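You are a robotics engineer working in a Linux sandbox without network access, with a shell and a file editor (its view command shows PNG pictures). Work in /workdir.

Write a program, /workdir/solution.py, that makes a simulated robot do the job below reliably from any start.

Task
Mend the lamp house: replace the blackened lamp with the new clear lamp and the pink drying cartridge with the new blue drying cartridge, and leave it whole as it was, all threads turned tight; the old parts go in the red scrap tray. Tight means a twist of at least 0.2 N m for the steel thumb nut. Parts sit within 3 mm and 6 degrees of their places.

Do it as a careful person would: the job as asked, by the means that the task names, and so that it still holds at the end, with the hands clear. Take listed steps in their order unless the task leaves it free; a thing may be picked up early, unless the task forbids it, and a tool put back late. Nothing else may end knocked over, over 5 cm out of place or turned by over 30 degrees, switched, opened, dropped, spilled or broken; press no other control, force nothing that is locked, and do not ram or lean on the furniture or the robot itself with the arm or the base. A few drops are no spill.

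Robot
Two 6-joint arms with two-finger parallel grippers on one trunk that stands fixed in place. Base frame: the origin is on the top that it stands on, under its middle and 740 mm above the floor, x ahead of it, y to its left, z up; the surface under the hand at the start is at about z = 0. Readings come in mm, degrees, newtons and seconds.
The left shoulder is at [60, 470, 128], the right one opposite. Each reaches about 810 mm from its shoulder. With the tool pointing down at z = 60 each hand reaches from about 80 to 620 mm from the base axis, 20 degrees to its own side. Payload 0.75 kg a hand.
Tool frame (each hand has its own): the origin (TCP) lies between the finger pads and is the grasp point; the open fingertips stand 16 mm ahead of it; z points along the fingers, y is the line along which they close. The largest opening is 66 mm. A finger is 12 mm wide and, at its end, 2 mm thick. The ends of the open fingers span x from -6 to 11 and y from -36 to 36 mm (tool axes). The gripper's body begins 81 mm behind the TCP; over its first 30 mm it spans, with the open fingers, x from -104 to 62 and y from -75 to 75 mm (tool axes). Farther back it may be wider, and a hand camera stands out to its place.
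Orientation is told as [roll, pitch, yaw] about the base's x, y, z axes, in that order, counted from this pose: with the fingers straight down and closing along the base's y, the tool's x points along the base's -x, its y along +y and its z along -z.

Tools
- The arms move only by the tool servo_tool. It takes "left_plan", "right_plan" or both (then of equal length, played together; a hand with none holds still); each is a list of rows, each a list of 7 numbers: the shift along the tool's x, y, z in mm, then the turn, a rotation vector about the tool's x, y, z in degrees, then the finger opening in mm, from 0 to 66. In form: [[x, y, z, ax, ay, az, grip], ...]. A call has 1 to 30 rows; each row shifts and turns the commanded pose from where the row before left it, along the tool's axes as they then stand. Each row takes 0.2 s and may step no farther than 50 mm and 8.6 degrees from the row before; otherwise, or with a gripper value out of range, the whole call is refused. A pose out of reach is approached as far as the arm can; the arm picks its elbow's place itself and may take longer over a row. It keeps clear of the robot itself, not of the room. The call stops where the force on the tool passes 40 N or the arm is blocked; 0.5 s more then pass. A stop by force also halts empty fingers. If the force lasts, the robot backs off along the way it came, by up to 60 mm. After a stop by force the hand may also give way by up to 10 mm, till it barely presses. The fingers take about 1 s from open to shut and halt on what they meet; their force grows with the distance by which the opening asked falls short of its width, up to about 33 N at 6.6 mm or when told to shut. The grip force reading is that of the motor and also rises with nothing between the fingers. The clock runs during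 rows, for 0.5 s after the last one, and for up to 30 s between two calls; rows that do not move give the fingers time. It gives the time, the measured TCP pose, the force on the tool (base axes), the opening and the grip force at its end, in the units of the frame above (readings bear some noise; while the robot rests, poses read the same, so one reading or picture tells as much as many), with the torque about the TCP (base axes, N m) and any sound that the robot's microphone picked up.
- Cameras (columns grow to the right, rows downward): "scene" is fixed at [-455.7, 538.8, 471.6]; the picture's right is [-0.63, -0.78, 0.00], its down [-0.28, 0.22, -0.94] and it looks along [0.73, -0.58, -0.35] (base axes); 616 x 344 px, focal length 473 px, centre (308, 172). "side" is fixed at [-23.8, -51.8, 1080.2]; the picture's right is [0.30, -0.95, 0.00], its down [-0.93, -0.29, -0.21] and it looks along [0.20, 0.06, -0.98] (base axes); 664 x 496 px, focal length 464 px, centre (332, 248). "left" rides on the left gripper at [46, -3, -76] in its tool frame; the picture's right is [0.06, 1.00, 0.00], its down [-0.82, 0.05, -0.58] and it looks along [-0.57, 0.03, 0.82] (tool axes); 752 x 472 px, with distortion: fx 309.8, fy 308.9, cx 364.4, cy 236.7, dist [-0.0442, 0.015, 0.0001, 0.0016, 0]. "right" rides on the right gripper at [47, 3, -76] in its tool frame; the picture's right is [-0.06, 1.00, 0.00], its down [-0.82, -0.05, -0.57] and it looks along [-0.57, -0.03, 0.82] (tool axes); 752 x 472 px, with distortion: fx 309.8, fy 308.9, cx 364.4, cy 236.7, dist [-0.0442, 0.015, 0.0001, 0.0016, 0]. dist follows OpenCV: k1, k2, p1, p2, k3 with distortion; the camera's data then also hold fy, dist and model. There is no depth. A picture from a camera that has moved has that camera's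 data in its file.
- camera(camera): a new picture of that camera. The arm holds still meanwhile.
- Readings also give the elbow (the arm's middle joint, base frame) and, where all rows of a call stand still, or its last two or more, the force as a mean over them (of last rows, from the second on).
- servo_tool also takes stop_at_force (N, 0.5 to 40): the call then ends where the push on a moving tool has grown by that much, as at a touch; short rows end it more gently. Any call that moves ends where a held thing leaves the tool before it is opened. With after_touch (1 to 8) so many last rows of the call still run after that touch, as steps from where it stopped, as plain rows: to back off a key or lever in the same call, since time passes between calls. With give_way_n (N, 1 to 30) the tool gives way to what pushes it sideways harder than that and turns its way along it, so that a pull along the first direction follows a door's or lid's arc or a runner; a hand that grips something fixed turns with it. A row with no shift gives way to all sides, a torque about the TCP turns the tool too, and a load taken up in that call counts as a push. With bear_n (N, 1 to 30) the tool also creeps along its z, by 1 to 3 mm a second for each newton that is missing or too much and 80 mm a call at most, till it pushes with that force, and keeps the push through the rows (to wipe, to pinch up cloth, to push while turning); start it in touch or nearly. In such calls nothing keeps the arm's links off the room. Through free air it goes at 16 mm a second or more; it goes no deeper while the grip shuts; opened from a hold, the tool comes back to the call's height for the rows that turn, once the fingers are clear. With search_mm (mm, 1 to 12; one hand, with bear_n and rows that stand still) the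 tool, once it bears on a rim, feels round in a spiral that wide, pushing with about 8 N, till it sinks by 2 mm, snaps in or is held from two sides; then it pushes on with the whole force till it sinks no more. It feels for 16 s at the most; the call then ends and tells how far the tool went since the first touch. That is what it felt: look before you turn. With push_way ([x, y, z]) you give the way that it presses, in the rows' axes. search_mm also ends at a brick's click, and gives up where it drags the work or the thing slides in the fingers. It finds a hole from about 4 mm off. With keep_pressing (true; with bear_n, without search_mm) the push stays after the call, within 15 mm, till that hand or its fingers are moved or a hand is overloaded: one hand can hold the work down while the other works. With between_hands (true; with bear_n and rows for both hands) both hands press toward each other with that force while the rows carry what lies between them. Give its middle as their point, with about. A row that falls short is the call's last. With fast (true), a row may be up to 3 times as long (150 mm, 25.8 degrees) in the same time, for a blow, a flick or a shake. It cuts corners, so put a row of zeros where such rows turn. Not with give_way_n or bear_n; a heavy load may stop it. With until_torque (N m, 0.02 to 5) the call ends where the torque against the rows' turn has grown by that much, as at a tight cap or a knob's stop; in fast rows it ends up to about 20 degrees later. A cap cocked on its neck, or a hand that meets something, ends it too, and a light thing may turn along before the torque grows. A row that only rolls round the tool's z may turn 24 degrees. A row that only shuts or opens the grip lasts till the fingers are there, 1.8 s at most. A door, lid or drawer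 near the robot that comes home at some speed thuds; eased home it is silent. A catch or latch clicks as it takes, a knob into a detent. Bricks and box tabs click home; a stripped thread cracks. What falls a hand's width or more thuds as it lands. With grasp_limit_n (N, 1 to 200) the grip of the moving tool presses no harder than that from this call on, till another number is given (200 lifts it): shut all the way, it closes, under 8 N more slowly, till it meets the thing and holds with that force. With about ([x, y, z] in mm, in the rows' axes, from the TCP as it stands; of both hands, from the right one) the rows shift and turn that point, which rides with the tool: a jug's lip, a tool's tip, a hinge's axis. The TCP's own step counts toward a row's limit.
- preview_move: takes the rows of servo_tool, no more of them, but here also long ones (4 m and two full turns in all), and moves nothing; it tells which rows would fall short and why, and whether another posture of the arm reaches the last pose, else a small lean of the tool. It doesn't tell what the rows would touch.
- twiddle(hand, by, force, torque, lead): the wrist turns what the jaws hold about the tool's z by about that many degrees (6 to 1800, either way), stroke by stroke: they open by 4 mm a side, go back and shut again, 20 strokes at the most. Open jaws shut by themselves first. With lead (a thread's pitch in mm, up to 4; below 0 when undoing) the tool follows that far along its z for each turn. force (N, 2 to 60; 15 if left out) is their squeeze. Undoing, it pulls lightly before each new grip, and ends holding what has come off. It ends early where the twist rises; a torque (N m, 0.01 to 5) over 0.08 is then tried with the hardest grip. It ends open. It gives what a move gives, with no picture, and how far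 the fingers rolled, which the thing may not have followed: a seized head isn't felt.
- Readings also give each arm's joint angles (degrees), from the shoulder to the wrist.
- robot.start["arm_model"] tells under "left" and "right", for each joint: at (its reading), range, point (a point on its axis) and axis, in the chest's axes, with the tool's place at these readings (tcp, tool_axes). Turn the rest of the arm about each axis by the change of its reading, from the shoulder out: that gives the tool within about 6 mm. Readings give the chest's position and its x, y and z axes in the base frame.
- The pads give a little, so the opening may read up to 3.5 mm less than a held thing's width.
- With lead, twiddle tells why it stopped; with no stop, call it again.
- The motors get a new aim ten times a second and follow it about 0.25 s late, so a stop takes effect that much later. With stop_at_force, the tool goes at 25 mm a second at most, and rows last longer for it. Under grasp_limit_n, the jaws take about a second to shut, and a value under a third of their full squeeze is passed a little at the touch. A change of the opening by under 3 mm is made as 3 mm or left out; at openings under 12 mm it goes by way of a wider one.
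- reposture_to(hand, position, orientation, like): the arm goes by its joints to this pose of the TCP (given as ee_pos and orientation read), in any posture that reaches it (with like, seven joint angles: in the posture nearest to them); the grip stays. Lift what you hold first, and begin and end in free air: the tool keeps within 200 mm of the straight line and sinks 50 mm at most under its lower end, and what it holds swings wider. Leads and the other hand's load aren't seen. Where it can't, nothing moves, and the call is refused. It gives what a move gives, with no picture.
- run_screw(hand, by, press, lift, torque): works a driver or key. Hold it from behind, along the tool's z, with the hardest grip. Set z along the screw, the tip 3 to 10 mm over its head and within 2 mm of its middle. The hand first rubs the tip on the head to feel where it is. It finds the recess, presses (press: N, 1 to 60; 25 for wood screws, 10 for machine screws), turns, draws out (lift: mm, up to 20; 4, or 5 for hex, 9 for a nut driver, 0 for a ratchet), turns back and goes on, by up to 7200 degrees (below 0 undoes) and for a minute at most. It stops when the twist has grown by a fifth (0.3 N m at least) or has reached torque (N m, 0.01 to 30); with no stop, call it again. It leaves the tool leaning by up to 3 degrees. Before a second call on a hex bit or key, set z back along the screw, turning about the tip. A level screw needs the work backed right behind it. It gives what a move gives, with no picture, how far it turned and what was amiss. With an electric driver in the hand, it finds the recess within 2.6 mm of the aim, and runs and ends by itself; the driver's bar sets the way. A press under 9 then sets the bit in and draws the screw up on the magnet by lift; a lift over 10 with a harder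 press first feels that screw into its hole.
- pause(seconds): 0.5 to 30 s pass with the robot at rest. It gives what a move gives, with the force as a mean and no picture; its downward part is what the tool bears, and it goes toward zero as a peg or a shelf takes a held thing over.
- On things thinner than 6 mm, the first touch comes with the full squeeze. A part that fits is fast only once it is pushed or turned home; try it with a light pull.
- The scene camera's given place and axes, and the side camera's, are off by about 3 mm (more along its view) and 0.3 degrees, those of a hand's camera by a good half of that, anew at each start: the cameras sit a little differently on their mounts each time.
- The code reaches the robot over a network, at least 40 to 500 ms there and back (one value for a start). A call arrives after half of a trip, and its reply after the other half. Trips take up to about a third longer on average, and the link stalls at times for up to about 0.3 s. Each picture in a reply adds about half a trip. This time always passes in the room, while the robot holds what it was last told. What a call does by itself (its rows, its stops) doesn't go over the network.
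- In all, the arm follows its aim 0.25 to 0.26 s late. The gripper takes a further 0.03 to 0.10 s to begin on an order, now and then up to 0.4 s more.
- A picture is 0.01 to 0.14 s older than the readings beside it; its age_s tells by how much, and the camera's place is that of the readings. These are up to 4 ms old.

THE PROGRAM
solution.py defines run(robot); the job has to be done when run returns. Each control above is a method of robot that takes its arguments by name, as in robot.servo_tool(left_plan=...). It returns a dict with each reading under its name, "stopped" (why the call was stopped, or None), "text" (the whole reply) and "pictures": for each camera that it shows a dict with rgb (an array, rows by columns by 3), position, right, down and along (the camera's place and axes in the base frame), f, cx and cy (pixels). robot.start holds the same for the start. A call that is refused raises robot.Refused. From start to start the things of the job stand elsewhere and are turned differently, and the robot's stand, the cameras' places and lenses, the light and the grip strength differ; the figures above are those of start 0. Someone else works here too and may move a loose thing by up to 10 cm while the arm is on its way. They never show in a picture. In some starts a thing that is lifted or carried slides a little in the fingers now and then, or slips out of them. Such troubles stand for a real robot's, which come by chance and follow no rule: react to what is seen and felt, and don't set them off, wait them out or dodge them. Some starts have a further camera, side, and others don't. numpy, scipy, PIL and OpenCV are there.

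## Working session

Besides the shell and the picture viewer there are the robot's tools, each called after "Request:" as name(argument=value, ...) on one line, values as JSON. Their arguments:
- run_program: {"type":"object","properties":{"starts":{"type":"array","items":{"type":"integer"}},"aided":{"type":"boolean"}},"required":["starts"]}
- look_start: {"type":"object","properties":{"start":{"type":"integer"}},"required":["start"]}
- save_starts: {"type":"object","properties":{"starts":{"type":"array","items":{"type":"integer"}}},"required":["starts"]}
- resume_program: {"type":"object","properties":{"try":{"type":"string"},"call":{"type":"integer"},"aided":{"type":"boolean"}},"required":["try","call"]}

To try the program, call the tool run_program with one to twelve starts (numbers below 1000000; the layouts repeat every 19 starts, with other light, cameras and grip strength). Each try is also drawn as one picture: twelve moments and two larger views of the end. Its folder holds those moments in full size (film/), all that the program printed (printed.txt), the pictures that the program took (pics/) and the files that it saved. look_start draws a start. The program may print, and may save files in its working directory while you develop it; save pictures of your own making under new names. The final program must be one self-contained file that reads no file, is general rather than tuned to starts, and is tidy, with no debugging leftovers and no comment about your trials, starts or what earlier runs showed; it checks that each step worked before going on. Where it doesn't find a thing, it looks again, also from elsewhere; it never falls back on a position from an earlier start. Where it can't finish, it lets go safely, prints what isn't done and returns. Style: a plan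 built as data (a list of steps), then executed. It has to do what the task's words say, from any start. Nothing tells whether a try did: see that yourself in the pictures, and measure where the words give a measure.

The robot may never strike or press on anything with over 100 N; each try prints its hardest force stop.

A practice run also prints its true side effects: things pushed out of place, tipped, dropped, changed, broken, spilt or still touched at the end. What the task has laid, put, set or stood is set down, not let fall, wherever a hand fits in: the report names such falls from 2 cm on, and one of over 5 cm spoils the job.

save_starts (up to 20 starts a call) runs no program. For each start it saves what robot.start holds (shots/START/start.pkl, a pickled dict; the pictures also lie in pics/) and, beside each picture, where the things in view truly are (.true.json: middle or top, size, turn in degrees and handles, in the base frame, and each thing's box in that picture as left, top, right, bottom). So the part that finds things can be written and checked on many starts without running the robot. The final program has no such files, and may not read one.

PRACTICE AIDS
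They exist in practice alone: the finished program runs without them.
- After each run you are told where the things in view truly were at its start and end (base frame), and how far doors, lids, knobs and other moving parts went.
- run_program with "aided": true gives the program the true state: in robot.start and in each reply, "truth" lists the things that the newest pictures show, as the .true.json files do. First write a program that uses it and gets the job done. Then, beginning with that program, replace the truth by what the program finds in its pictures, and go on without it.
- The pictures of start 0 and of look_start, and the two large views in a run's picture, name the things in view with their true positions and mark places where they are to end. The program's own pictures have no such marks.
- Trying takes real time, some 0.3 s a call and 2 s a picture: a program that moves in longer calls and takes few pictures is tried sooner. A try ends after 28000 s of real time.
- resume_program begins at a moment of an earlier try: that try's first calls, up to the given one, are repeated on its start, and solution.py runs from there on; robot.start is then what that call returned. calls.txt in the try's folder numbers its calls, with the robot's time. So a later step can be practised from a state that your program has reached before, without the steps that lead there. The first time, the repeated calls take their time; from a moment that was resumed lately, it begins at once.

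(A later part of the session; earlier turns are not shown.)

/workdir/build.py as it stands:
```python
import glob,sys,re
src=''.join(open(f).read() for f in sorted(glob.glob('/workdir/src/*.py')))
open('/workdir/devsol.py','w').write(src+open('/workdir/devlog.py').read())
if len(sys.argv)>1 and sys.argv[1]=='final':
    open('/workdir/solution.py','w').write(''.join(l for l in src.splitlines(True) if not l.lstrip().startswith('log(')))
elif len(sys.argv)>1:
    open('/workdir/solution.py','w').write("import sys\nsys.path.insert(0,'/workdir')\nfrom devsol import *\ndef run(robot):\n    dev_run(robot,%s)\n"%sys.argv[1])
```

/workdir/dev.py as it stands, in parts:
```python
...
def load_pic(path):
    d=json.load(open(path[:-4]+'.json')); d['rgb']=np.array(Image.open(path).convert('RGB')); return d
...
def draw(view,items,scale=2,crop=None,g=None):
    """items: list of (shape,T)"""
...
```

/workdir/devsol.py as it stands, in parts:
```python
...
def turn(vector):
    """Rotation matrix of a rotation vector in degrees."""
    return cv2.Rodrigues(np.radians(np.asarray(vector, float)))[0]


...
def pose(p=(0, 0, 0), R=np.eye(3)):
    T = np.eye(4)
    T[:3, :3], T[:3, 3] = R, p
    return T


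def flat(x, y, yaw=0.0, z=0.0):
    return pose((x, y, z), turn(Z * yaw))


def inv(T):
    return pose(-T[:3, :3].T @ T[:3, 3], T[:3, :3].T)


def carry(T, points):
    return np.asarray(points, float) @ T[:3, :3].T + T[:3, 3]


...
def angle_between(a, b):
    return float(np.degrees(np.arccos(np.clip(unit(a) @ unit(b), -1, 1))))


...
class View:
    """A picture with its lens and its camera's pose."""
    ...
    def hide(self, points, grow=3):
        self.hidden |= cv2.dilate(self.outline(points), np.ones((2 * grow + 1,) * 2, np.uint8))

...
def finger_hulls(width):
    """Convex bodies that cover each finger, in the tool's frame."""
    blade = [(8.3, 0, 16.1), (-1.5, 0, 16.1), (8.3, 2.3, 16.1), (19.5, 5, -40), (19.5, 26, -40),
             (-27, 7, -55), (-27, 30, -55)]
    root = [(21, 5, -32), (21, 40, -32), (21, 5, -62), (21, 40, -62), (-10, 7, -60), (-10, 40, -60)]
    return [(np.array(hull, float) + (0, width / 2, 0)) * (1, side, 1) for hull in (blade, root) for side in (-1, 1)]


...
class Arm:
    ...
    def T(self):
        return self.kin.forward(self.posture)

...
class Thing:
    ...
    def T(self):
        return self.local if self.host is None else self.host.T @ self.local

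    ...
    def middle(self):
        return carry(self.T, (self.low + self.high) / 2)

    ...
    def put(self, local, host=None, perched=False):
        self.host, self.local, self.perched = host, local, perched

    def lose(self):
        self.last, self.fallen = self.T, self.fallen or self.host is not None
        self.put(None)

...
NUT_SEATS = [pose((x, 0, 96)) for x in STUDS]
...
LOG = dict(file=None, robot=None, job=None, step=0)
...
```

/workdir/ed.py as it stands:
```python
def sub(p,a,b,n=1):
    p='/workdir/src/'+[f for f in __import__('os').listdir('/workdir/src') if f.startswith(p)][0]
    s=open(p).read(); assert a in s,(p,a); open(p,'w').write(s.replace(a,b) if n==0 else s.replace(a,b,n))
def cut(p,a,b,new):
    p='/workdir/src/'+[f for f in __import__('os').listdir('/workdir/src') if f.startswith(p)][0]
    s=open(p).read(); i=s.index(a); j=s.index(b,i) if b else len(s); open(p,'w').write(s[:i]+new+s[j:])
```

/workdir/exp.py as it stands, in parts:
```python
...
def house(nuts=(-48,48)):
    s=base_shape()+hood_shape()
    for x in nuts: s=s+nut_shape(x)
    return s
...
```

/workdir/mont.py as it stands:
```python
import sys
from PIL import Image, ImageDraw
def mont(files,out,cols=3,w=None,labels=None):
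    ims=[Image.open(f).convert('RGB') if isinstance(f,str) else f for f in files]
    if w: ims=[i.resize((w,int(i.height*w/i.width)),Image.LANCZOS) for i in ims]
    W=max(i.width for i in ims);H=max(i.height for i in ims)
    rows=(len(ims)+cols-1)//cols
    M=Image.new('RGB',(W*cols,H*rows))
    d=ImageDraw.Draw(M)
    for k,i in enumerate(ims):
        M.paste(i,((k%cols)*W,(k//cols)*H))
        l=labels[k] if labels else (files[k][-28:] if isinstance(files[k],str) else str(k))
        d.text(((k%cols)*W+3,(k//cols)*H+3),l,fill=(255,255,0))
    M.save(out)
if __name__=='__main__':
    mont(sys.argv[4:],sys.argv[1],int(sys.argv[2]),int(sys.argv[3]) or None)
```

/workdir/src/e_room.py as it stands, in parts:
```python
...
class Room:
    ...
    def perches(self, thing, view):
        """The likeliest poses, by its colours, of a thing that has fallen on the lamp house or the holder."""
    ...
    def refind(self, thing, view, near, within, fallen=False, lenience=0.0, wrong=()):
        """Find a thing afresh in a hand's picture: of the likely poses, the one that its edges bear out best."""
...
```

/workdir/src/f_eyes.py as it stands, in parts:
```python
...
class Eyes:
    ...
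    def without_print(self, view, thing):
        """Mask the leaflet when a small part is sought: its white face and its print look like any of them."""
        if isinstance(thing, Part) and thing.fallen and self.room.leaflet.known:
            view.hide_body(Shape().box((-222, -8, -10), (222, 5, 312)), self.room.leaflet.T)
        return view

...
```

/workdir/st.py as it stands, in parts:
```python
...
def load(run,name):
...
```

```bash
cd /workdir && grep -n "^def \|^class \|    def " src/b_vision.py && sed -n '/^class Fit/,$p' src/b_vision.py | head -150
```

```text
23:class View:
26:    def __init__(self, picture):
40:    def eye(self):
43:    def project(self, points):
54:    def rays(self, pixels):
59:    def on_level(self, pixels, z):
63:    def shows(self, pixels, margin=2):
69:    def sees(self, points):
78:    def colours(self, pixels):
85:    def has(self, colour, points, careful, unknown):
92:    def outline(self, points):
98:    def hide(self, points, grow=3):
101:    def hide_body(self, shape, T):
108:    def classes(self):
124:class Shape:
129:    def __init__(self, step=2.5):
134:    def __add__(self, other):
140:    def moved(self, by):
151:    def distance(self, points):
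163:    def _rows(self, points, along, out, tone):
168:    def _line(self, a, b, out, tone):
173:    def line(self, a, b, out, tone):
177:    def _spokes(self, radius):
182:    def ring(self, x, y, z, radius, tone):
188:    def rim(self, x, y, z, radius, way, tone, band=False):
193:    def rod(self, x, y, z0, z1, radius, tone=None, clear=False):
200:    def box(self, low, high, tone=None, fillet=0.0, solid=True):
209:    def _silhouettes(self, eye):
237:    def covers(self, points, eye):
254:    def edges(self, view, T):
268:def edge_strength(view, at, normal, tones, offsets):
275:def nearest_edges(view, at, normal, tones, reach):
288:def nudged(T, step):
292:class Fit:
295:    def __init__(self, T, share=0.0, count=0, doubt=None, surprise=0.0):
299:def fit_shape(views, shape, guess, sigma, reaches=(6, 4, 3, 2, 2), start=None):
316:        def misses(S):
335:def best_shifts(view, shape, T, reach):
354:def best_fit(view, shape, guess, sigma, starts):
359:def seek_shape(view, shape, guess, sigma, reach, level=False):
374:class Patches:
379:    def __init__(self):
382:    def add(self, group, points, normals):
388:    def face(self, group, xs, ys, zs, normal):
391:    def barrel(self, group, radius, zs):
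397:    def disc(self, group, radius, z, way=1, x=0.0):
400:    def resting(self, rest):
406:    def surround(self, group, outline, margin):
415:    def evidence(self, view, places, careful):
419:        def turned(v):
431:    def seeds(self, views, cell, yaws):
450:    def search(self, views, cell, yaws, allowed):
452:        def rate(places, careful):
class Fit:
    """A pose, the share of its edges that the pictures bear out, their number, and how far it is from the guess."""

    def __init__(self, T, share=0.0, count=0, doubt=None, surprise=0.0):
        self.T, self.share, self.count, self.doubt, self.surprise = T, share, count, doubt, surprise


def fit_shape(views, shape, guess, sigma, reaches=(6, 4, 3, 2, 2), start=None):
    """Pull a shape onto the pictures' edges; sigma is the doubt about the guess in its own axes."""
    T = guess if start is None else start
    prior = np.diag(1 / np.square(np.asarray(sigma, float)))
    fit = Fit(T)
    for reach in reaches:
        found = []
        for view in views:
            points, at, normal, tones = shape.edges(view, T)
            if len(points):
                offset, strength = nearest_edges(view, at, normal, tones, reach)
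                found.append((view, points, at + normal * offset[:, None], normal, strength))
        if not found:
            return Fit(T)
        strength = np.concatenate([f[4] for f in found])
        trust = np.clip((strength - 4) / 16, 0, 1)

        def misses(S):
            return np.concatenate([((v.project(carry(S, p)) - goal) * n).sum(1) for v, p, goal, n, _ in found])

        miss = misses(T)
        slopes = np.stack([(misses(nudged(T, 0.01 * e)) - miss) / 0.01 for e in np.eye(6)], 1)
        off = inv(guess) @ T
        off = np.r_[off[:3, 3], turn_of(off[:3, :3])]
        step = np.zeros(6)
        for scale in reach * np.array([0.8, 0.5, 0.35, 0.3]):
            weight = trust / (1 + ((miss + slopes @ step) / scale) ** 2) ** 2 / (0.8 * reach)
            normal_matrix = slopes.T @ (slopes * weight[:, None]) + prior
            step = -np.linalg.solve(normal_matrix, slopes.T @ (weight * miss) + prior @ off)
        T = nudged(T, step)
        good = (np.abs(miss + slopes @ step) < 1.2) & (strength > 7)
        fit = Fit(T, float(good.mean()), int(good.sum()), np.linalg.inv(normal_matrix),
                  (off + step) @ prior @ (off + step))
    return fit


def best_shifts(view, shape, T, reach):
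    """The shifts in the picture, up to reach pixels, under which the shape's edges match best."""
    points, at, normal, tones = shape.edges(view, T)
    size = 2 * reach + 1
    score = np.zeros((size, size), np.float32)
    soft = cv2.GaussianBlur(view.smooth, (0, 0), 1.2)
    slopes = [np.pad(cv2.Sobel(soft, cv2.CV_32F, *d) * (view.hidden == 0)[..., None] / 4, [(reach,) * 2] * 2 + [(0, 0)])
              for d in ((1, 0), (0, 1))]
    for (u, v), n, tone in zip(np.round(at).astype(int), normal.astype(np.float32), tones):
        du, dv = (s[v:v + size, u:u + size] @ TONE_WEIGHTS[tone, :len(TONES[TONE_NAMES[tone]])].T for s in slopes)
        score += np.clip((-(du * n[0] + dv * n[1]) - np.abs(du * n[1] - dv * n[0])).max(2), 0, 14)
    shifts = []
    for _ in range(min(3, reach)):
        v, u = np.unravel_index(np.argmax(score), score.shape)
        shifts.append(np.array([u - reach, v - reach], float))
        cv2.circle(score, (int(u), int(v)), 6, -1, -1)
    return carry(T, points.mean(0) if len(points) else np.zeros(3)), shifts


def best_fit(view, shape, guess, sigma, starts):
    fits = [fit_shape([view], shape, guess, sigma, (9, 7, 5, 4, 3, 2, 2), start) for start in starts]
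    return max(fits, key=lambda fit: fit.count * fit.share / (1 + fit.surprise / 40))


def seek_shape(view, shape, guess, sigma, reach, level=False):
    """Fit a shape that may lie up to reach pixels from where it is expected."""
    middle, shifts = best_shifts(view, shape, guess, reach)
    at = view.project(middle)
    slopes = (view.project(middle + np.array([X, Y])) - at).T
    starts = [guess]
    for shift in shifts:
        if level:
            way = np.linalg.solve(slopes.T @ slopes + 0.1 * np.eye(2), slopes.T @ shift)
            starts.append(shifted(guess, np.r_[way, 0]))
        else:
            starts.append(pose(view.eye, swing(*view.rays([at, at + shift]))) @ pose(-view.eye) @ guess)
    return best_fit(view, shape, guess, sigma, starts)


class Patches:
    """Coloured spots on a thing and on the table round it, for finding it anywhere in a picture."""

    UNKNOWN = 0.4

    def __init__(self):
        self.groups = {}

    def add(self, group, points, normals):
        """A group is named by its colour, and by a further word if that colour has several."""
        rows = np.c_[points, np.broadcast_to(unit(normals), np.shape(points))]
        self.groups[group] = np.vstack([self.groups.get(group, np.zeros((0, 6))), rows])
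        return self

    def face(self, group, xs, ys, zs, normal):
        return self.add(group, np.array(list(product(xs, ys, zs)), float), normal)

    def barrel(self, group, radius, zs):
        for angle in range(0, 360, 45):
            out = turn(Z * angle)[0]
            self.add(group, [0.8 * radius * out + Z * z for z in zs], out)
        return self

    def disc(self, group, radius, z, way=1, x=0.0):
        return self.add(group, [(x, 0, z) + radius * turn(Z * angle)[0] for angle in range(0, 360, 72)], Z * way)

    def resting(self, rest):
        new = Patches()
        for group, rows in self.groups.items():
            new.add(group, carry(rest, rows[:, :3]), rows[:, 3:] @ rest[:3, :3].T)
        return new

    def surround(self, group, outline, margin):
        """Add spots of the ground round an outline."""
        low, high = outline.min(0), outline.max(0)
        xs, ys = (np.linspace(low[i], high[i], 7)[1::2] for i in (0, 1))
        for way, edge in ((-1, low - margin), (1, high + margin)):
            self.face(group, xs, edge[1:2], [0], Y * way * high[2] + Z * margin)
            self.face(group, edge[:1], ys, [0], X * way * high[2] + Z * margin)
        return self

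    def evidence(self, view, places, careful):
        """How strongly a picture speaks for the thing being at each of the places (x, y, yaw)."""
        cos, sin = np.cos(np.radians(places[:, 2:])), np.sin(np.radians(places[:, 2:]))

        def turned(v):
            return np.stack([cos * v[:, 0] - sin * v[:, 1], sin * v[:, 0] + cos * v[:, 1], 0 * cos + v[:, 2]], -1)

        total = np.zeros(len(places))
        for group, rows in self.groups.items():
            points = turned(rows[:, :3]) + places[:, None] * (1, 1, 0)
            facing = np.clip((turned(rows[:, 3:]) * unit(view.eye - points)).sum(-1) - 0.1, 0, 0.4)
            match = view.has(group.split()[0], points, careful, self.UNKNOWN)
            mean = ((match * facing).sum(1) + 0.02 * self.UNKNOWN) / (facing.sum(1) + 0.02)
            total += np.log((mean + 0.06) / (self.UNKNOWN + 0.06))
        return total / len(self.groups)

    def seeds(self, views, cell, yaws):
        """The places (x, y, yaw) that put a spot of the first group where the views mostly show its colour."""
        group, rows = next(iter(self.groups.items()))
        colour, seeds = group.split()[0], []
        for anchor in rows[np.linspace(0, len(rows) - 1, 3).astype(int), :3]:
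            spots = [np.zeros((0, 3))]
            for view in views:
                pixels = np.argwhere((view.classes[colour] > 0.5) & (view.hidden == 0))[:, ::-1]
                if len(pixels):
                    some = view.on_level(pixels[::1 + len(pixels) // 8000], anchor[2])
                    some = np.unique(np.round(some / (cell, cell, 0.1)), axis=0) * (cell, cell, 0.1)
```

```bash
cd /workdir && cat ov.py st.py; ls runs/074_start169 runs/074_start169/pics | head -60; cat runs/074_start169/printed.txt | head -30
```

```text
"""ov.py run pic[:k] ... -> v/a.png overlays (yellow guess, red fit); also importable: case(run,pic)"""
from devsol import *
import dev, glob, sys
from mont import mont
def records(run):
    out=[]
    with open(run+'/fits.pkl','rb') as f:
        try:
            while True: out.append(pickle.load(f))
        except EOFError: return out
class R: start = pickle.load(open('/workdir/shots/0/start.pkl', 'rb'))
def restore(run,rec):
    job=Mender(R); arms={a.side:a for a in job.arms}
    st=sorted(glob.glob(run+'/state_*.pkl'))
    if st:
        old=pickle.load(open(st[0],'rb'))[2]
        for a,b in zip(job.arms,old.arms): a.kin=b.kin
    for side,(read,err,mount,w) in rec['arms'].items():
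        a=arms[side]; a.read,a.errors,a.mount,a.width=read,err,mount,w
    for t,(local,host,floor) in zip(job.room.things,rec['things']):
        t.put(local, job.room.house if host=='house' else arms.get(host)); t.floor=floor
    f=[g for g in glob.glob('%s/pics/%s_*.png'%(run,rec['pic']))][0]; arm=arms[f.split('_')[-1][:-4]]
    view=View(dev.load_pic(f)); view.T=arm.T@arm.mount
    for hull in finger_hulls(arm.width): view.hide(carry(arm.T,hull),3)
    thing=min([t for t in job.room.things if t.name==rec['name'] and t.known],key=lambda t:gap(t.T,rec['guess'])[0])
    return job,arm,view,thing
if __name__=='__main__':
    run=glob.glob('runs/%s*'%sys.argv[1])[0]; recs=records(run); ims=[]; labels=[]
    for p in sys.argv[2:]:
        p,_,k=p.partition(':'); rec=[r for r in recs if int(r['pic'])==int(p)][int(k or -1)]
        job,arm,view,thing=restore(run,rec)
        if rec['tag']=='refit': job.room.prepare([view],thing)
        sh=job.room.whole(thing)
        ims.append(dev.draw(view,[(sh,rec['fit']),(sh,rec['guess'])][:int(os.environ.get('N',1))],scale=float(os.environ.get('S',1)))); labels.append(p+' '+rec['name'])
    mont(ims,'v/a.png',min(len(ims),2),labels=labels)
from devsol import *
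import glob,sys
def load(run,name):
    f=sorted(glob.glob('/workdir/runs/%s*/state_*_%s.pkl'%(run,name)),key=lambda f:int(f.split('state_')[1].split('_')[0]))[-1]
    n,first,job=pickle.load(open(f,'rb'))
    class R: start = pickle.load(open('/workdir/shots/0/start.pkl', 'rb'))
    new = Mender(R)
    for a, b in [(job, new), (job.eyes, new.eyes), (job.room, new.room), *zip(job.arms, new.arms), *zip(job.room.things, new.room.things)]:
        for k, v in b.__dict__.items():
            if k not in a.__dict__ or k in ('shape', 'grasps', 'patches', 'spots', 'fixed', 'rests', 'width') and not isinstance(a, Arm): setattr(a, k, v)
    LOG['echo']=True
    return job
runs/074_start169:
calls.txt
film
film.png
pics
printed.txt
solution.py

runs/074_start169/pics:
000_left.json
000_left.png
000_right.json
000_right.png
000_scene.json
000_scene.png
000_side.json
000_side.png
004_left.json
004_left.png
008_right.json
008_right.png
009_scene.json
009_scene.png
010_side.json
010_side.png
014_left.json
014_left.png
018_left.json
018_left.png
023_left.json
023_left.png
028_left.json
028_left.png
034_right.json
034_right.png
038_right.json
038_right.png
043_right.json
043_right.png
048_right.json
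048_right.png
053_left.json
053_left.png
059_left.json
059_left.png
063_left.json
063_left.png
066_left.json
066_left.png
070_left.json
070_left.png
075_right.json
075_right.png
078_right.json
078_right.png
082_right.json
082_right.png
085_right.json
085_right.png
089_right.json
take off a thumb nut: the left arm was stopped: stopped in row 5 (left hand): the held thing left the tool; the commanded pose is now the measured one
take off a thumb nut: the thumb nut has moved
take off a thumb nut: the thumb nut is not where it was
take off a thumb nut: the thumb nut is not where it was
take off a thumb nut: the thumb nut has moved
take off a thumb nut: the thumb nut is not where it was
take off a thumb nut: the thumb nut is not where it was
take off a thumb nut: the thumb nut is not to be seen
Not done: take off a thumb nut; take off a thumb nut; take off the hood; tell the lamp from the cartridge; put the blackened lamp in the tray; fit the clear lamp; put the pink cartridge in the tray; fit the blue cartridge; put on the hood; put on and tighten a thumb nut; put on and tighten a thumb nut; put the lamp house back; take the hands clear.
```

```bash
cd /workdir && ls runs/074_start169/pics | grep png | awk -F_ '$1>=140' | tr '\n' ' '; echo; cat dev.py; cat runs/074_start169/pics/$(ls runs/074_start169/pics | grep json | awk -F_ '$1>=150' | grep left | head -1); sed -n 140,160p runs/074_start169/calls.txt | cut -c1-160
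```

```text
148_left.png 158_left.png 168_left.png 174_scene.png 175_side.png 177_left.png 183_right.png 186_right.png 189_right.png 193_left.png 196_left.png 200_right.png 205_left.png 209_right.png 210_scene.png 211_side.png 214_right.png 215_scene.png 216_side.png 223_left.png 224_scene.png 225_side.png 228_left.png 232_left.png 236_right.png 240_right.png 245_left.png 249_left.png 251_left.png 252_scene.png 253_side.png 257_left.png 258_scene.png 259_side.png 262_left.png 264_left.png 265_scene.png 266_side.png 270_left.png 271_scene.png 272_side.png 276_right.png 277_scene.png 278_side.png 283_left.png 287_left.png 292_right.png 297_left.png 301_left.png 303_left.png 304_scene.png 305_side.png 309_left.png 310_scene.png 311_side.png 314_left.png 318_right.png 321_right.png 325_right.png 329_left.png 332_left.png 334_left.png 338_left.png 342_right.png 346_left.png 350_right.png 354_right.png 358_left.png 362_right.png 367_left.png 372_right.png 377_left.png 383_right.png 386_right.png 389_right.png 392_right.png 
import json,pickle,glob,sys,os
import numpy as np, cv2
from PIL import Image
def load_pic(path):
    d=json.load(open(path[:-4]+'.json')); d['rgb']=np.array(Image.open(path).convert('RGB')); return d
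def source(parts=None):
    fs=sorted(glob.glob('/workdir/src/*.py'))
    if parts: fs=[f for f in fs if os.path.basename(f)[0] in parts]
    return fs
def load(g,parts=None):
    for f in source(parts): exec(compile(open(f).read(),f,'exec'),g)
def draw(view,items,scale=2,crop=None,g=None):
    """items: list of (shape,T)"""
    im=cv2.resize(view.rgb,None,fx=scale,fy=scale,interpolation=cv2.INTER_CUBIC)
    if view.hidden.any():
        cs,_=cv2.findContours(cv2.resize(view.hidden,None,fx=scale,fy=scale,interpolation=cv2.INTER_NEAREST),cv2.RETR_LIST,cv2.CHAIN_APPROX_SIMPLE)
        cv2.drawContours(im,cs,-1,(0,160,255),1)
    for k,(shape,T) in enumerate(items):
        _,at,n,t=shape.edges(view,T)
        for a in at:
            q=(a+0.5)*scale-0.5
            cv2.circle(im,(int(round(q[0])),int(round(q[1]))),1,[(255,0,0),(255,255,0),(0,255,255),(255,0,255)][k%4],-1)
    im=Image.fromarray(im)
    return im.crop([int(c*scale) for c in crop]) if crop else im
from mont import mont
def bundle(g,make,p,obs,sig,reaches=(6,4,3,2,2),psig=None,verbose=True):
    """obs: list of dict(view,T,guess,group,arg). make(p,arg)->shape. Poses shared per group."""
    from scipy.spatial import cKDTree
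    p=np.array(p,float); p0=p.copy(); n=len(p); psig=np.ones(n)*3 if psig is None else np.array(psig,float)
    groups=sorted({o['group'] for o in obs},key=str); gi={k:i for i,k in enumerate(groups)}
    Ts={o['group']:o['T'] for o in obs}; G={o['group']:o.get('guess',o['T']) for o in obs}
    for reach in reaches:
        N=np.zeros((n+6*len(groups),)*2); b=np.zeros(len(N)); allm=[]
        for o in obs:
            v=o['view'];T=Ts[o['group']]
            _,at,nr,tones=make(p,o.get('arg')).edges(v,T)
            off,st=g['nearest_edges'](v,at,nr,tones,reach); goal=at+nr*off[:,None]
            def res(pp,TT):
                _,a2,n2,t2=make(pp,o.get('arg')).edges(v,TT)
                _,i=cKDTree(np.c_[a2,n2*20,t2*50]).query(np.c_[at,nr*20,tones*50])
                return ((a2[i]-at)*n2[i]).sum(1)
            m=-off; J=[res(p+.02*e*min(1,psig@e),T)/(.02*min(1,psig@e)) for e in np.eye(n)]+[res(p,g['nudged'](T,.01*e))/.01 for e in np.eye(6)]
            J=np.array(J).T; w=np.clip((st-4)/16,0,1)/(1+(m/(.4*reach))**2)**2*(np.abs(J*np.r_[np.minimum(psig,1),np.ones(6)]).max(1)<40)
            idx=np.r_[np.arange(n),n+6*gi[o['group']]+np.arange(6)]
            N[np.ix_(idx,idx)]+=J.T@(J*w[:,None]); b[idx]+=J.T@(w*m); allm.append(np.abs(m)<1)
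        N[:n,:n]+=np.diag(1/psig**2); b[:n]+=(p-p0)/psig**2
        for k in groups:
            D=g['inv'](G[k])@Ts[k]; d=np.r_[D[:3,3],g['turn_of'](D[:3,:3])]; i=n+6*gi[k]+np.arange(6)
            N[i,i]+=1/np.square(sig); b[i]+=d/np.square(sig)
        x=-np.linalg.solve(N,b); p+=x[:n]
        for k in groups: Ts[k]=g['nudged'](Ts[k],x[n+6*gi[k]:n+6*gi[k]+6])
        if verbose: print(reach,p.round(2),np.concatenate(allm).mean().round(2))
    print('sd',np.sqrt(np.diag(np.linalg.inv(N)))[:n].round(2))
    return p,Ts
def shot(s,cam): return load_pic(f'/workdir/shots/{s}/pics/000_{cam}.png')
def truths(s):
    t={}
    for f in glob.glob(f'/workdir/shots/{s}/pics/*.true.json'):
        for x in json.load(open(f))['things']:
            c=x.get('centre') or x.get('top')
            if c[1]>-800 and c[1]<800: t.setdefault(x['name'],dict(x,centre=c))
    return t
def wire(view,segs,im=None,scale=2,col=(255,0,0)):
    if im is None: im=cv2.resize(view.rgb,None,fx=scale,fy=scale,interpolation=cv2.INTER_CUBIC)
    for a,b in segs:
        p=(view.project(np.linspace(a,b,8))+.5)*scale-.5
        cv2.polylines(im,[np.round(p).astype(np.int32)],False,col,1)
    return im
{"position": [165.5, -25.2, 201.3], "right": [-0.8728, -0.488, 0.0126], "down": [-0.3855, 0.7049, 0.5954], "along": [-0.2995, 0.5148, -0.8033], "f": 309.8, "cx": 364.4, "cy": 236.7, "fy": 308.9, "dist": [-0.0442, 0.015, 0.0001, 0.0016, 0], "model": "radial", "age_s": 0.044}140 316.6 s camera
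141 318.5 s servo_tool
142 323.7 s servo_tool
143 325.4 s servo_tool
144 326.8 s servo_tool
145 328.4 s servo_tool
146 329.4 s camera
147 329.5 s camera
148 340.9 s servo_tool
149 341.0 s camera
150 354.2 s servo_tool
151 355.2 s servo_tool
152 358.6 s servo_tool
153 360.2 s servo_tool
154 360.3 s camera
155 369.6 s servo_tool
156 371.1 s servo_tool
157 371.2 s camera
158 380.5 s servo_tool
159 380.6 s camera
160 391.3 s servo_tool
```

```bash
cd /workdir && sed -n '/^class Arm/,$p' src/c_kin.py
```

```text
class Arm:
    """One arm. Its poses are true ones: the readings corrected by the calibration."""

    FRICTION = np.array([0.2, 0.42, 0.28, 0.03, 0.05, 0.25])
    STIFFNESS = np.array([85, 190, 230, 43, 80, 20])

    def __init__(self, robot, side):
        start = robot.start
        self.robot, self.side = robot, side
        chest = pose(start["chest position"], np.array(start["chest axes"], float).T)
        self.kin = Kinematics(start["arm_model"][side], chest)
        self.errors, self.clicks, self.stalls = np.zeros(8), 0, []
        x, y, _ = self.kin.shoulder
        self.feet = Shape().rod(0, 0, 0, 21, 61).rod(x, y, 0, 95, 115).box((-220, y - 69, 0), (x, y + 69, 114))
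        self.take(start)
        self.aim, self.grip = self.read, self.width
        self.told_mount = self.mount = inv(self.read) @ View(start["pictures"][side]).T
        self.home = pose(self.kin.shoulder + (210, 0, 180), DOWN)

    def take(self, reply):
        R = Rotation.from_euler("xyz", reply[self.side + "_orientation"], degrees=True).as_matrix()
        self.read = pose(reply[self.side + "_ee_pos"], R @ DOWN)
        self.width = reply[self.side + "_gripper_width"]
        self.force = np.array(reply[self.side + "_force"], float)
        self.stopped, self.text = reply.get("stopped"), reply.get("text", "")
        self.clicks += any("heard" in line and ("click" in line or "snap" in line) for line in self.text.splitlines())

    @property
    def q(self):
        return self.kin.angles(self.read)

    @property
    def posture(self):
        return self.kin.bent(self.q, self.errors)

    @property
    def T(self):
        return self.kin.forward(self.posture)

    def readings_for(self, posture):
        return 2 * posture - self.kin.bent(posture, self.errors)

    def leeway(self, poses, elbow):
        """How far the hand is from where the robot will not take it: round its feet, its mast and the upper arm."""
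        points = GUARDED[:, :3] @ poses[:, :3, :3].transpose(0, 2, 1) + poses[:, None, :3, 3]
        spaces = (self.feet.distance(points), from_line(points, MAST[:3, 3], carry(MAST, 900 * Z)) - 31,
                  from_line(points, self.kin.shoulder, elbow[:, None]) - 56)
        return (np.min(spaces, 0) - GUARDED[:, 3]).min(1)

    def reach(self, poses):
        """Postures, elbows, wrists, and the degrees or mm left to the nearest limit (below 0: out of reach)."""
        poses = np.reshape(poses, (-1, 4, 4))
        q, elbow, wrist = self.kin.solve(poses)
        told = q - self.errors[:6]
        limits = (np.minimum(told - self.kin.range[:, 0], self.kin.range[:, 1] - told).min(1) - 4,
                  np.minimum(q[:, 2], told[:, 2]) - 13, told[:, 4] - 14, 110 - np.abs(told[:, 3]),
                  5 * (np.linalg.norm(poses[:, :3] @ (*BRACKET, 1) - self.kin.shoulder, axis=1) - 132),
                  self.leeway(poses, elbow) + 2)
        return q, elbow, wrist, np.min(limits, 0)

    def spun(self, T, spin):
        """The pose T, rolled till the last joint stands at the given angle."""
        return T @ pose(R=turn(Z * (spin + self.errors[5] - self.kin.angles(T)[5])))

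    def bodies(self):
        _, elbow, wrist, _ = self.reach(self.T)
        links = ((self.kin.shoulder, elbow[0], 45), (elbow[0], wrist[0], 42), (wrist[0], self.T[:3, 3], 55))
        return [(Shape().rod(0, 0, 0, np.linalg.norm(b - a), radius), pose(a, swing(Z, b - a)))
                for a, b, radius in links]

    def play(self, aims, **options):
        """Run through commanded poses, one row each."""
        for first in range(0, len(aims), 30):
            chain = [self.aim] + aims[first:first + 30]
            steps = [inv(a) @ b for a, b in zip(chain, chain[1:])]
            rows = [[float(v) for v in (*step[:3, 3], *turn_of(step[:3, :3]), self.grip)] for step in steps]
            try:
                self.take(self.robot.servo_tool(**{self.side + "_plan": rows}, **options))
            except self.robot.Refused as refusal:
                raise Hitch(f"a move was refused: {refusal}") from refusal
            self.aim = chain[-1]
            if self.stopped or "bear_n" in options:
                self.aim = self.read
            if self.stopped:
                break

    def drive(self, goals, lean, pace, free=True, **options):
        """Go through joint readings, the last one overshot by lean to overcome the joints' friction."""
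        aims = [self.aim]
        for q in goals[:-1] + [goals[-1] + lean]:
            aims += self.kin.leg(self.kin.angles(aims[-1]), np.clip(q, *self.kin.range.T), pace)
        self.play(aims[1:] + aims[-1:] * 2, **options)
        if free:
            short = gap(self.read, self.kin.forward(goals[-1]))[0]
            log("short", short, self.force) if short > 7 else 0
            if short + np.linalg.norm(self.force) / 2 > 25:
                self.stopped = self.stopped or "it is blocked"
                self.stalls.append(self.T)
            if self.stopped:
                raise Hitch(f"the {self.side} arm was stopped: {self.stopped}")
            aim = self.kin.angles(self.aim)
            aim += 0.75 * (self.q + lean - aim) * (np.abs(lean) > 0.9 * self.FRICTION)
            self.aim = self.kin.forward(np.clip(aim, self.q - 1.5 * self.FRICTION, self.q + 1.5 * self.FRICTION))

    def follow(self, postures, pace=30.0, **options):
        goals = [self.readings_for(q) for q in postures]
        way = goals[-1] - (goals[-2] if len(goals) > 1 else self.q)
        self.drive(goals, np.clip(way / 0.3, -1, 1) * self.FRICTION, pace, **options)

    def gets_to(self, goal):
        """Whether a straight move leads to a pose, with no joint past its end or going the long way round."""
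        q, _, _, room = self.reach(goal)
        return room[0] > -4 and np.abs(q - self.posture).max() < 180

    def go(self, goal, pace=20.0, **options):
        """Move straight to a true pose."""
        if not self.gets_to(goal):
            raise Hitch(f"a pose is out of the {self.side} arm's reach")
        self.follow([self.kin.angles(goal)], pace, **options)

    def settle(self, goal, within=0.7, point=(0, 0, 0), height=1.5, pace=20.0, tries=8):
        """Bring a point of the tool to where it would be in the goal pose, in spite of the joints' friction."""
        self.go(goal, pace)
        target = self.readings_for(self.kin.angles(goal))
        for tried in range(tries):
            miss = carry(goal, point) - carry(self.T, point)
            slack = 1.0 if tried < tries / 2 else 1.4
            if np.hypot(*miss[:2]) < within * slack and abs(miss[2]) < height * slack and gap(goal, self.T)[1] < 1.2:
                return
            way = target - self.q
            move = np.abs(way) > 0.07 * np.array([1, 1, 1, 1.8, 1.8, 3])
            self.drive([np.where(move, target, self.kin.angles(self.aim))], np.sign(way) * self.FRICTION * move, pace)

    def jaws(self, width, force=200):
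        self.grip = float(width)
        self.play([self.aim] * 4, grasp_limit_n=force)

    def roll(self, angle, rise=0.0, rest=1, pace=22, lean=0 * Z, **options):
        """Turn what lies between the middles of the pads about the tool's z, leaning aside on the way,
        and tell how far the wrist went."""
        before, n = self.q[5], max(int(np.ceil(abs(angle) / pace)), 1)
        aims = [shifted(self.aim, Z * rise * t + lean) @ pose(PAD * X, turn(Z * angle * t)) @ pose(-PAD * X)
                for t in np.arange(not lean.any(), n + 1) / n]
        self.play(aims + [shifted(aims[-1], -lean)] * rest, **options)
        return self.q[5] - before

    def push(self, goal, force, point=(0, 0, 0), pace=4.0):
        """Go to a pose against a force at a point of the tool; each soft joint gets its share of the push."""
        q = self.readings_for(self.kin.angles(goal))
        q += 360 * np.round((self.q - q) / 360)
        moves = np.array([carry(self.kin.forward(q + e), point) - carry(self.kin.forward(q - e), point)
                          for e in np.eye(6)])
        bend = np.degrees(moves @ force / 2000 / np.radians(1) / self.STIFFNESS)
        self.drive([q], bend + np.clip((bend + q - self.q) / 0.3, -1, 1) * self.FRICTION, pace, False)

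    def relax(self):
        """Take the strain off a hand that bears on something: a stop at a touch makes its pose the commanded one."""
        self.play([shifted(self.aim, -Z * step) for step in (2, 4, 6, 8)], stop_at_force=1)

    def bear(self, way, force, rows=8, **options):
        """Push along a direction of the base frame, creeping on for as long as the work yields."""
        own = self.read[:3, :3].T @ self.told(way)
        self.play([self.aim] * rows, bear_n=force, push_way=[float(v) for v in own], **options)

    def told(self, way):
        """A true direction as the readings have it."""
        return unit(self.kin.forward(self.readings_for(self.kin.angles(shifted(self.T, way))))[:3, 3]
                    - self.kin.forward(self.readings_for(self.posture))[:3, 3])

    def look(self):
        """A picture from the hand, placed by the calibration, with the fingers masked."""
        view = View(self.robot.camera(camera=self.side)["pictures"][self.side])
        view.T = self.T @ self.mount
        for hull in finger_hulls(self.width):
            view.hide(carry(self.T, hull), 3)
        return view

    def find_fingers(self):
        """Learn how the camera sits on its mount from where it sees the fingers."""
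        view = View(self.robot.camera(camera=self.side)["pictures"][self.side])
        view.T = self.told_mount
        fit = seek_shape(view, finger_shape(self.width), np.eye(4), (2, 2, 2, 0.05, 0.05, 0.05), 18)
        if fit.share > 0.8:
            self.mount = inv(fit.T) @ self.told_mount
        return fit.share > 0.8
```

```bash
cd /workdir && python3 build.py && cat > t31.py <<'EOF'
from st import *
import dev
from mont import mont
def views(run, state_run, step, nums):
    job=load(state_run,step); arms={a.side:a for a in job.arms}; out=[]
    for n in nums:
        f=glob.glob('runs/%s/pics/%03d_*.png'%(run,n))[0]; side=f.split('_')[-1][:-4]
        v=View(dev.load_pic(f))
        if side in arms:
            a=arms[side]; a.read=v.T@inv(a.told_mount); v.T=a.T@a.mount
        out.append(v)
    return job,out
if __name__=='__main__':
    nums=[148,158,168,177,223,228,249,257,262]
    job,vs=views('074_start169','075_start169','step5',nums)
    r=job.room; print(r.house.T.round(1), [n.middle.round() for n in r.nuts])
    ims=[dev.draw(v,[(r.hood.shape,r.hood.T)],scale=1) for v in vs]
    mont(ims,'v/a.png',3,labels=[str(n) for n in nums])
EOF
python3 t31.py
```

```text
[[  0.2  -1.    0.  148.8]
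 [  1.    0.2   0.   53.3]
 [  0.    0.    1.    0. ]
 [  0.    0.    0.    1. ]] [array([140.,   6., 104.]), array([158., 100., 104.])]
```

View /workdir/v/a.png

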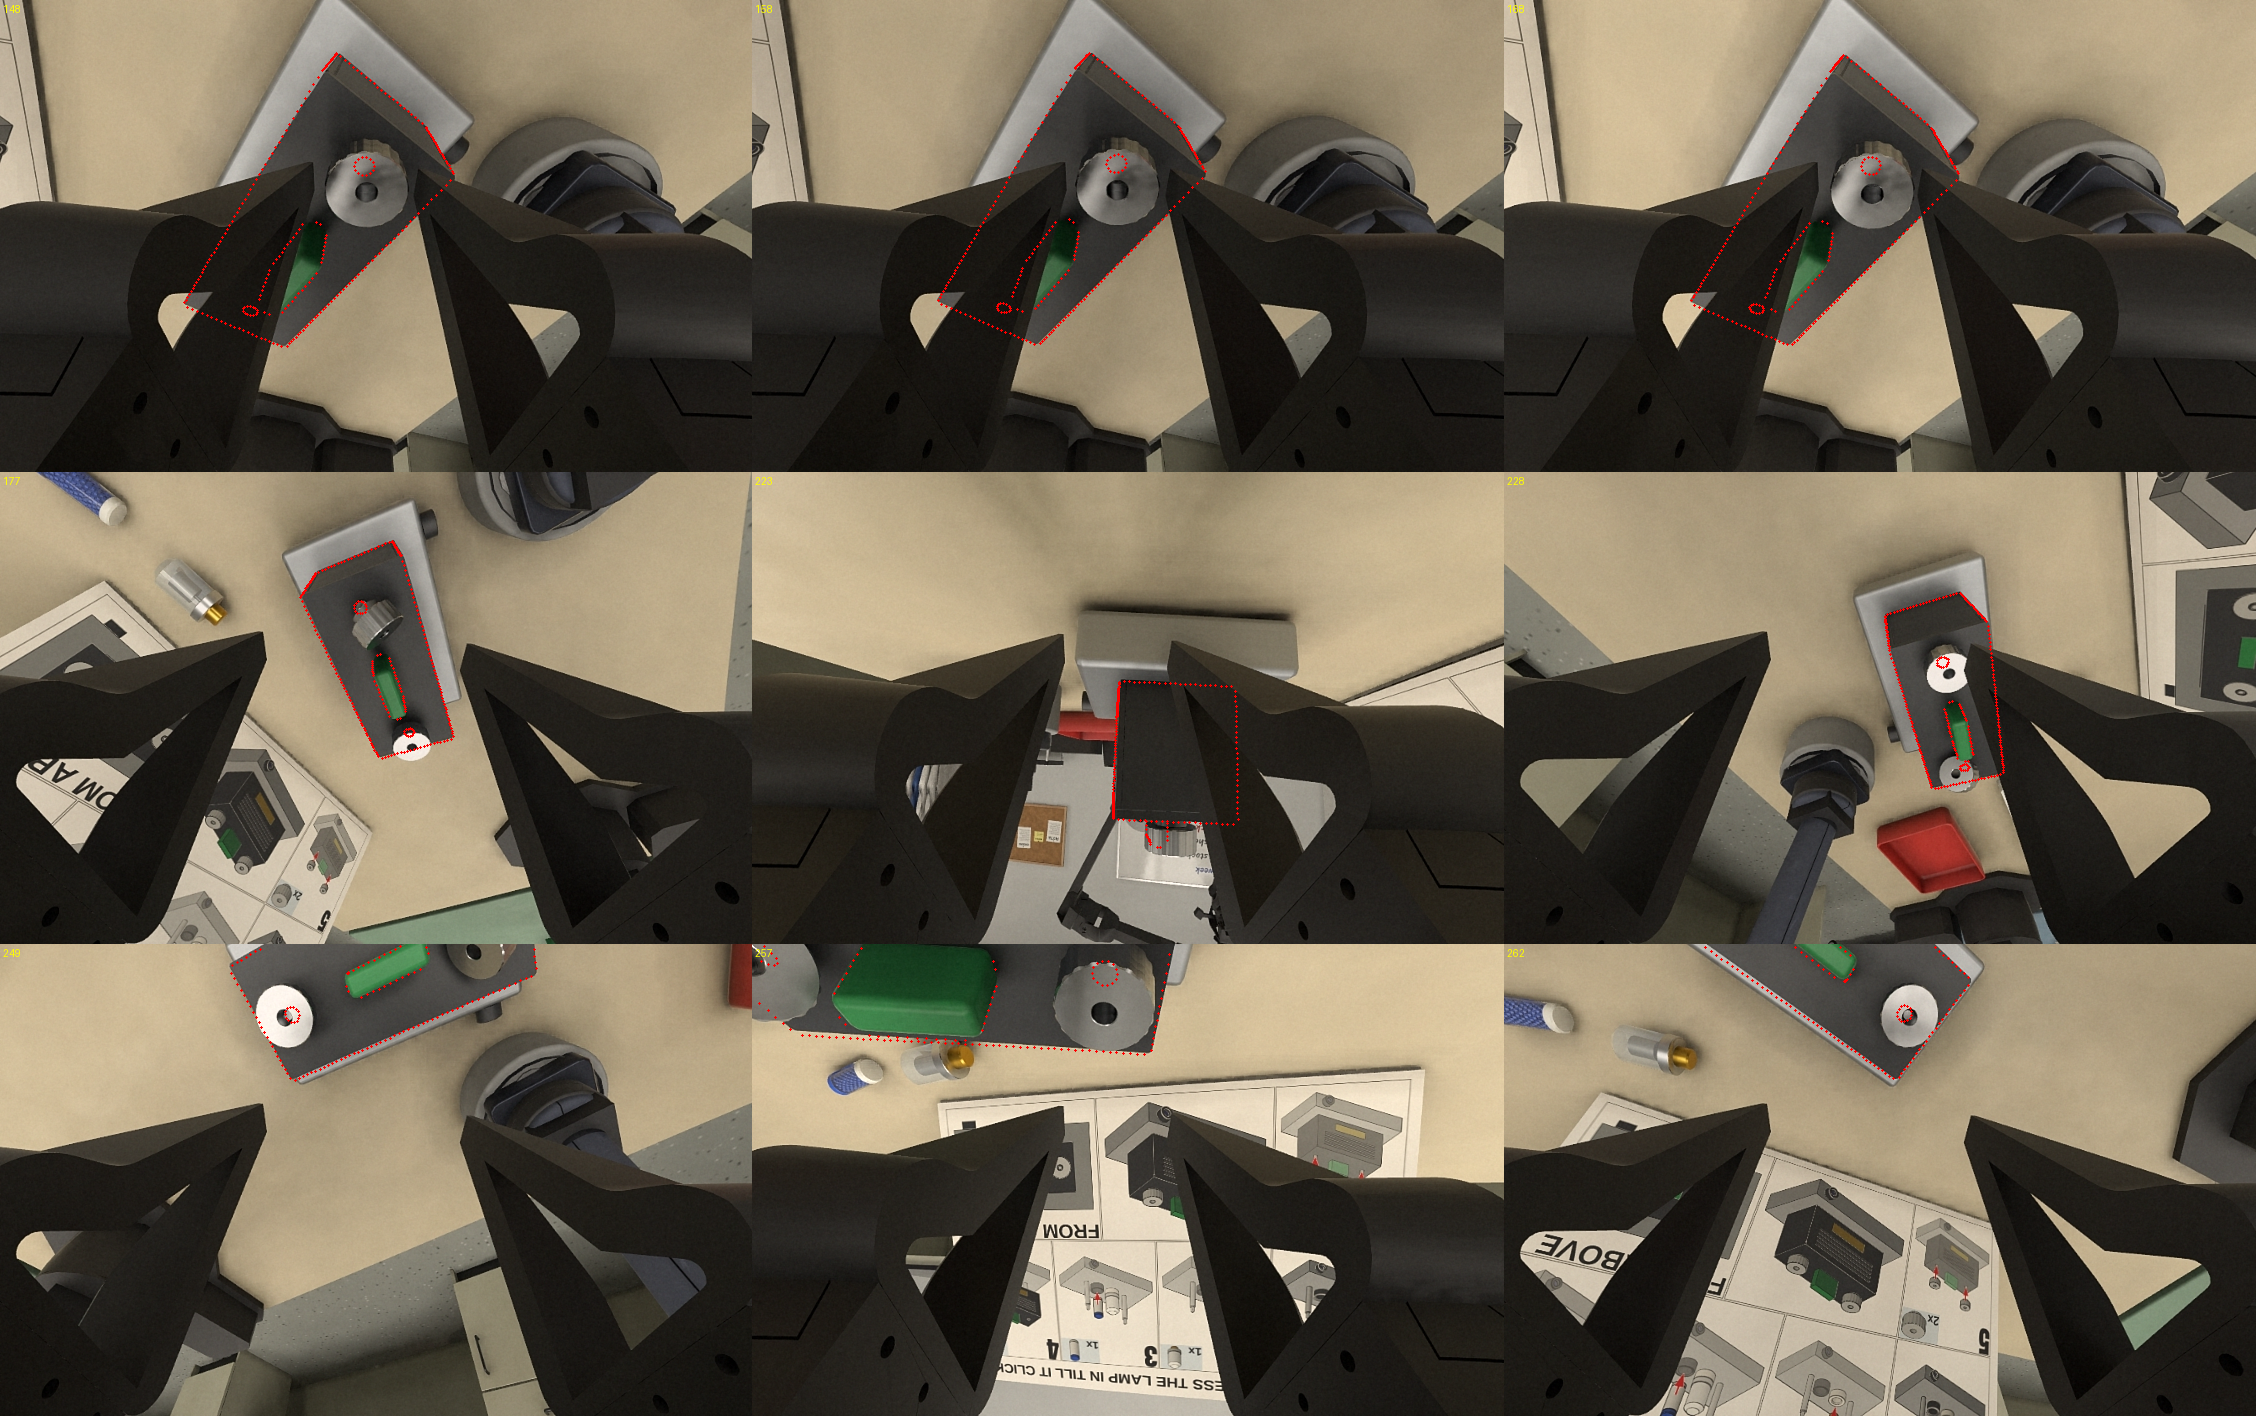

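```bash
cd /workdir && cp src/e_room.py /tmp/e_room.bak && python3 - <<'EOF'
from ed import sub
sub('e', '''    def perches(self, thing, view):
        """The likeliest poses, by its colours, of a thing that has fallen on the lamp house or the holder."""
''', '''    def perches(self, thing, view, near, within):
        """The likeliest poses, by its colours, of a thing that has fallen on the lamp house or the holder.
        A nut may also lean there in any direction, which its colours do not tell."""
''')
sub('e', '''                    np.abs(xy @ back[:2, :2].T + back[:2, 3]) < support.high[:2] + thing.high[0]).all(1))
                if evidence > 0.35:
                    found.append((evidence, flat(*place) @ rest))
        return [T for _, T in sorted(found, key=lambda entry: -entry[0])[:12]]
''', '''                    np.abs(xy @ back[:2, :2].T + back[:2, 3]) < support.high[:2] + thing.high[0]).all(1)
                    & (np.linalg.norm(xy - near[:2], axis=1) < within))
                if evidence > 0.35:
                    found.append((evidence, flat(*place) @ rest))
        poses, middle = [T for _, T in sorted(found, key=lambda entry: -entry[0])[:12]], Z * thing.high[2] / 2
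        for spot in [carry(T, middle) for T in poses if thing in self.nuts and T[2, 2] > 0.9][:3]:
            poses += [pose(spot + 4 * Z, turn(Z * yaw) @ turn(Y * tilt)) @ pose(-middle)
                      for yaw, tilt in product(range(0, 360, 45), (35, 145))]
        return poses
''')
sub('e', 'for T in self.perches(thing, view):', 'for T in self.perches(thing, view, near, within):')
EOF
python3 build.py && cat > t32.py <<'EOF'
from t31 import *
import time
nums=[int(a) for a in sys.argv[1:]]
job,vs=views('074_start169','075_start169','step5',nums)
r=job.room; nut=r.nuts[0]; ims=[]
for n,v in zip(nums,vs):
    f=glob.glob('runs/074_start169/pics/%03d_*.png'%n)[0]; arm=[a for a in job.arms if a.side in f][0]
    arm.read=View(dev.load_pic(f)).T@inv(arm.told_mount)
    for hull in finger_hulls(66): v.hide(carry(arm.T,hull),3)
    nut.put(NUT_SEATS[0],r.house); nut.lose(); LOG['echo']=False; t=time.time()
    rates=[]; orig=r.refit
    def spy(thing,view,*a,**k):
        s=orig(thing,view,a[0],a[1],0.0,a[3]); rates.append((round(s,2),thing.middle.round().tolist(),round(angle_between(thing.T[:3,2],Z)),thing.perched)); return s if s>=a[2] else 0.0
    r.refit=spy
    s=r.refind(nut,job.eyes.without_print(v,nut),np.array([140,6,0.]),240,True,0.1); del r.refit
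    print(n,'share %.2f'%s,nut.middle.round() if nut.known else None,'%.1fs'%(time.time()-t),len(rates))
    for x in sorted(rates,reverse=True)[:5]: print('    ',x)
    ims.append(dev.draw(v,[(nut.shape,nut.T)] if nut.known else [],scale=1))
mont(ims,'v/a.png',3,labels=[str(n) for n in nums])
EOF
python3 t32.py 177 183 193 228 249 251
```

```text
177 share 0.49 [127. 115.  41.] 13.2s 40
     (0.54, [127.0, 116.0, 47.0], 126, True)
     (0.54, [127.0, 115.0, 42.0], 36, True)
     (0.54, [127.0, 115.0, 41.0], 36, True)
     (0.54, [111.0, 72.0, 118.0], 126, True)
     (0.52, [110.0, 69.0, 108.0], 36, True)
183 share 0.00 None 0.9s 0
193 share 0.53 [103.  -4.  42.] 15.7s 40
     (0.58, [103.0, -4.0, 42.0], 57, True)
     (0.54, [104.0, 3.0, 41.0], 34, True)
     (0.53, [104.0, 3.0, 41.0], 34, True)
     (0.53, [103.0, 2.0, 40.0], 34, True)
     (0.52, [269.0, -76.0, 7.0], 0, False)
228 share 0.94 [133.   9. 100.] 14.1s 38
     (0.99, [133.0, 9.0, 100.0], 42, True)
     (0.99, [133.0, 9.0, 100.0], 42, True)
     (0.98, [132.0, 9.0, 102.0], 52, True)
     (0.97, [133.0, 10.0, 102.0], 47, True)
     (0.97, [133.0, 10.0, 102.0], 46, True)
249 share 0.00 None 11.5s 38
     (1.0, [160.0, 103.0, 99.0], 16, True)
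     (0.97, [159.0, 100.0, 105.0], 0, True)
     (0.39, [167.0, 99.0, 104.0], 44, True)
     (0.38, [167.0, 99.0, 106.0], 45, True)
     (0.36, [180.0, 100.0, 103.0], 68, True)
251 share 0.63 [207.  96.  98.] 16.0s 40
     (0.84, [197.0, 118.0, 8.0], 0, False)
     (0.68, [207.0, 96.0, 98.0], 103, True)
     (0.53, [174.0, -15.0, 48.0], 128, True)
     (0.52, [174.0, -14.0, 49.0], 128, True)
     (0.49, [174.0, -14.0, 47.0], 122, True)
```

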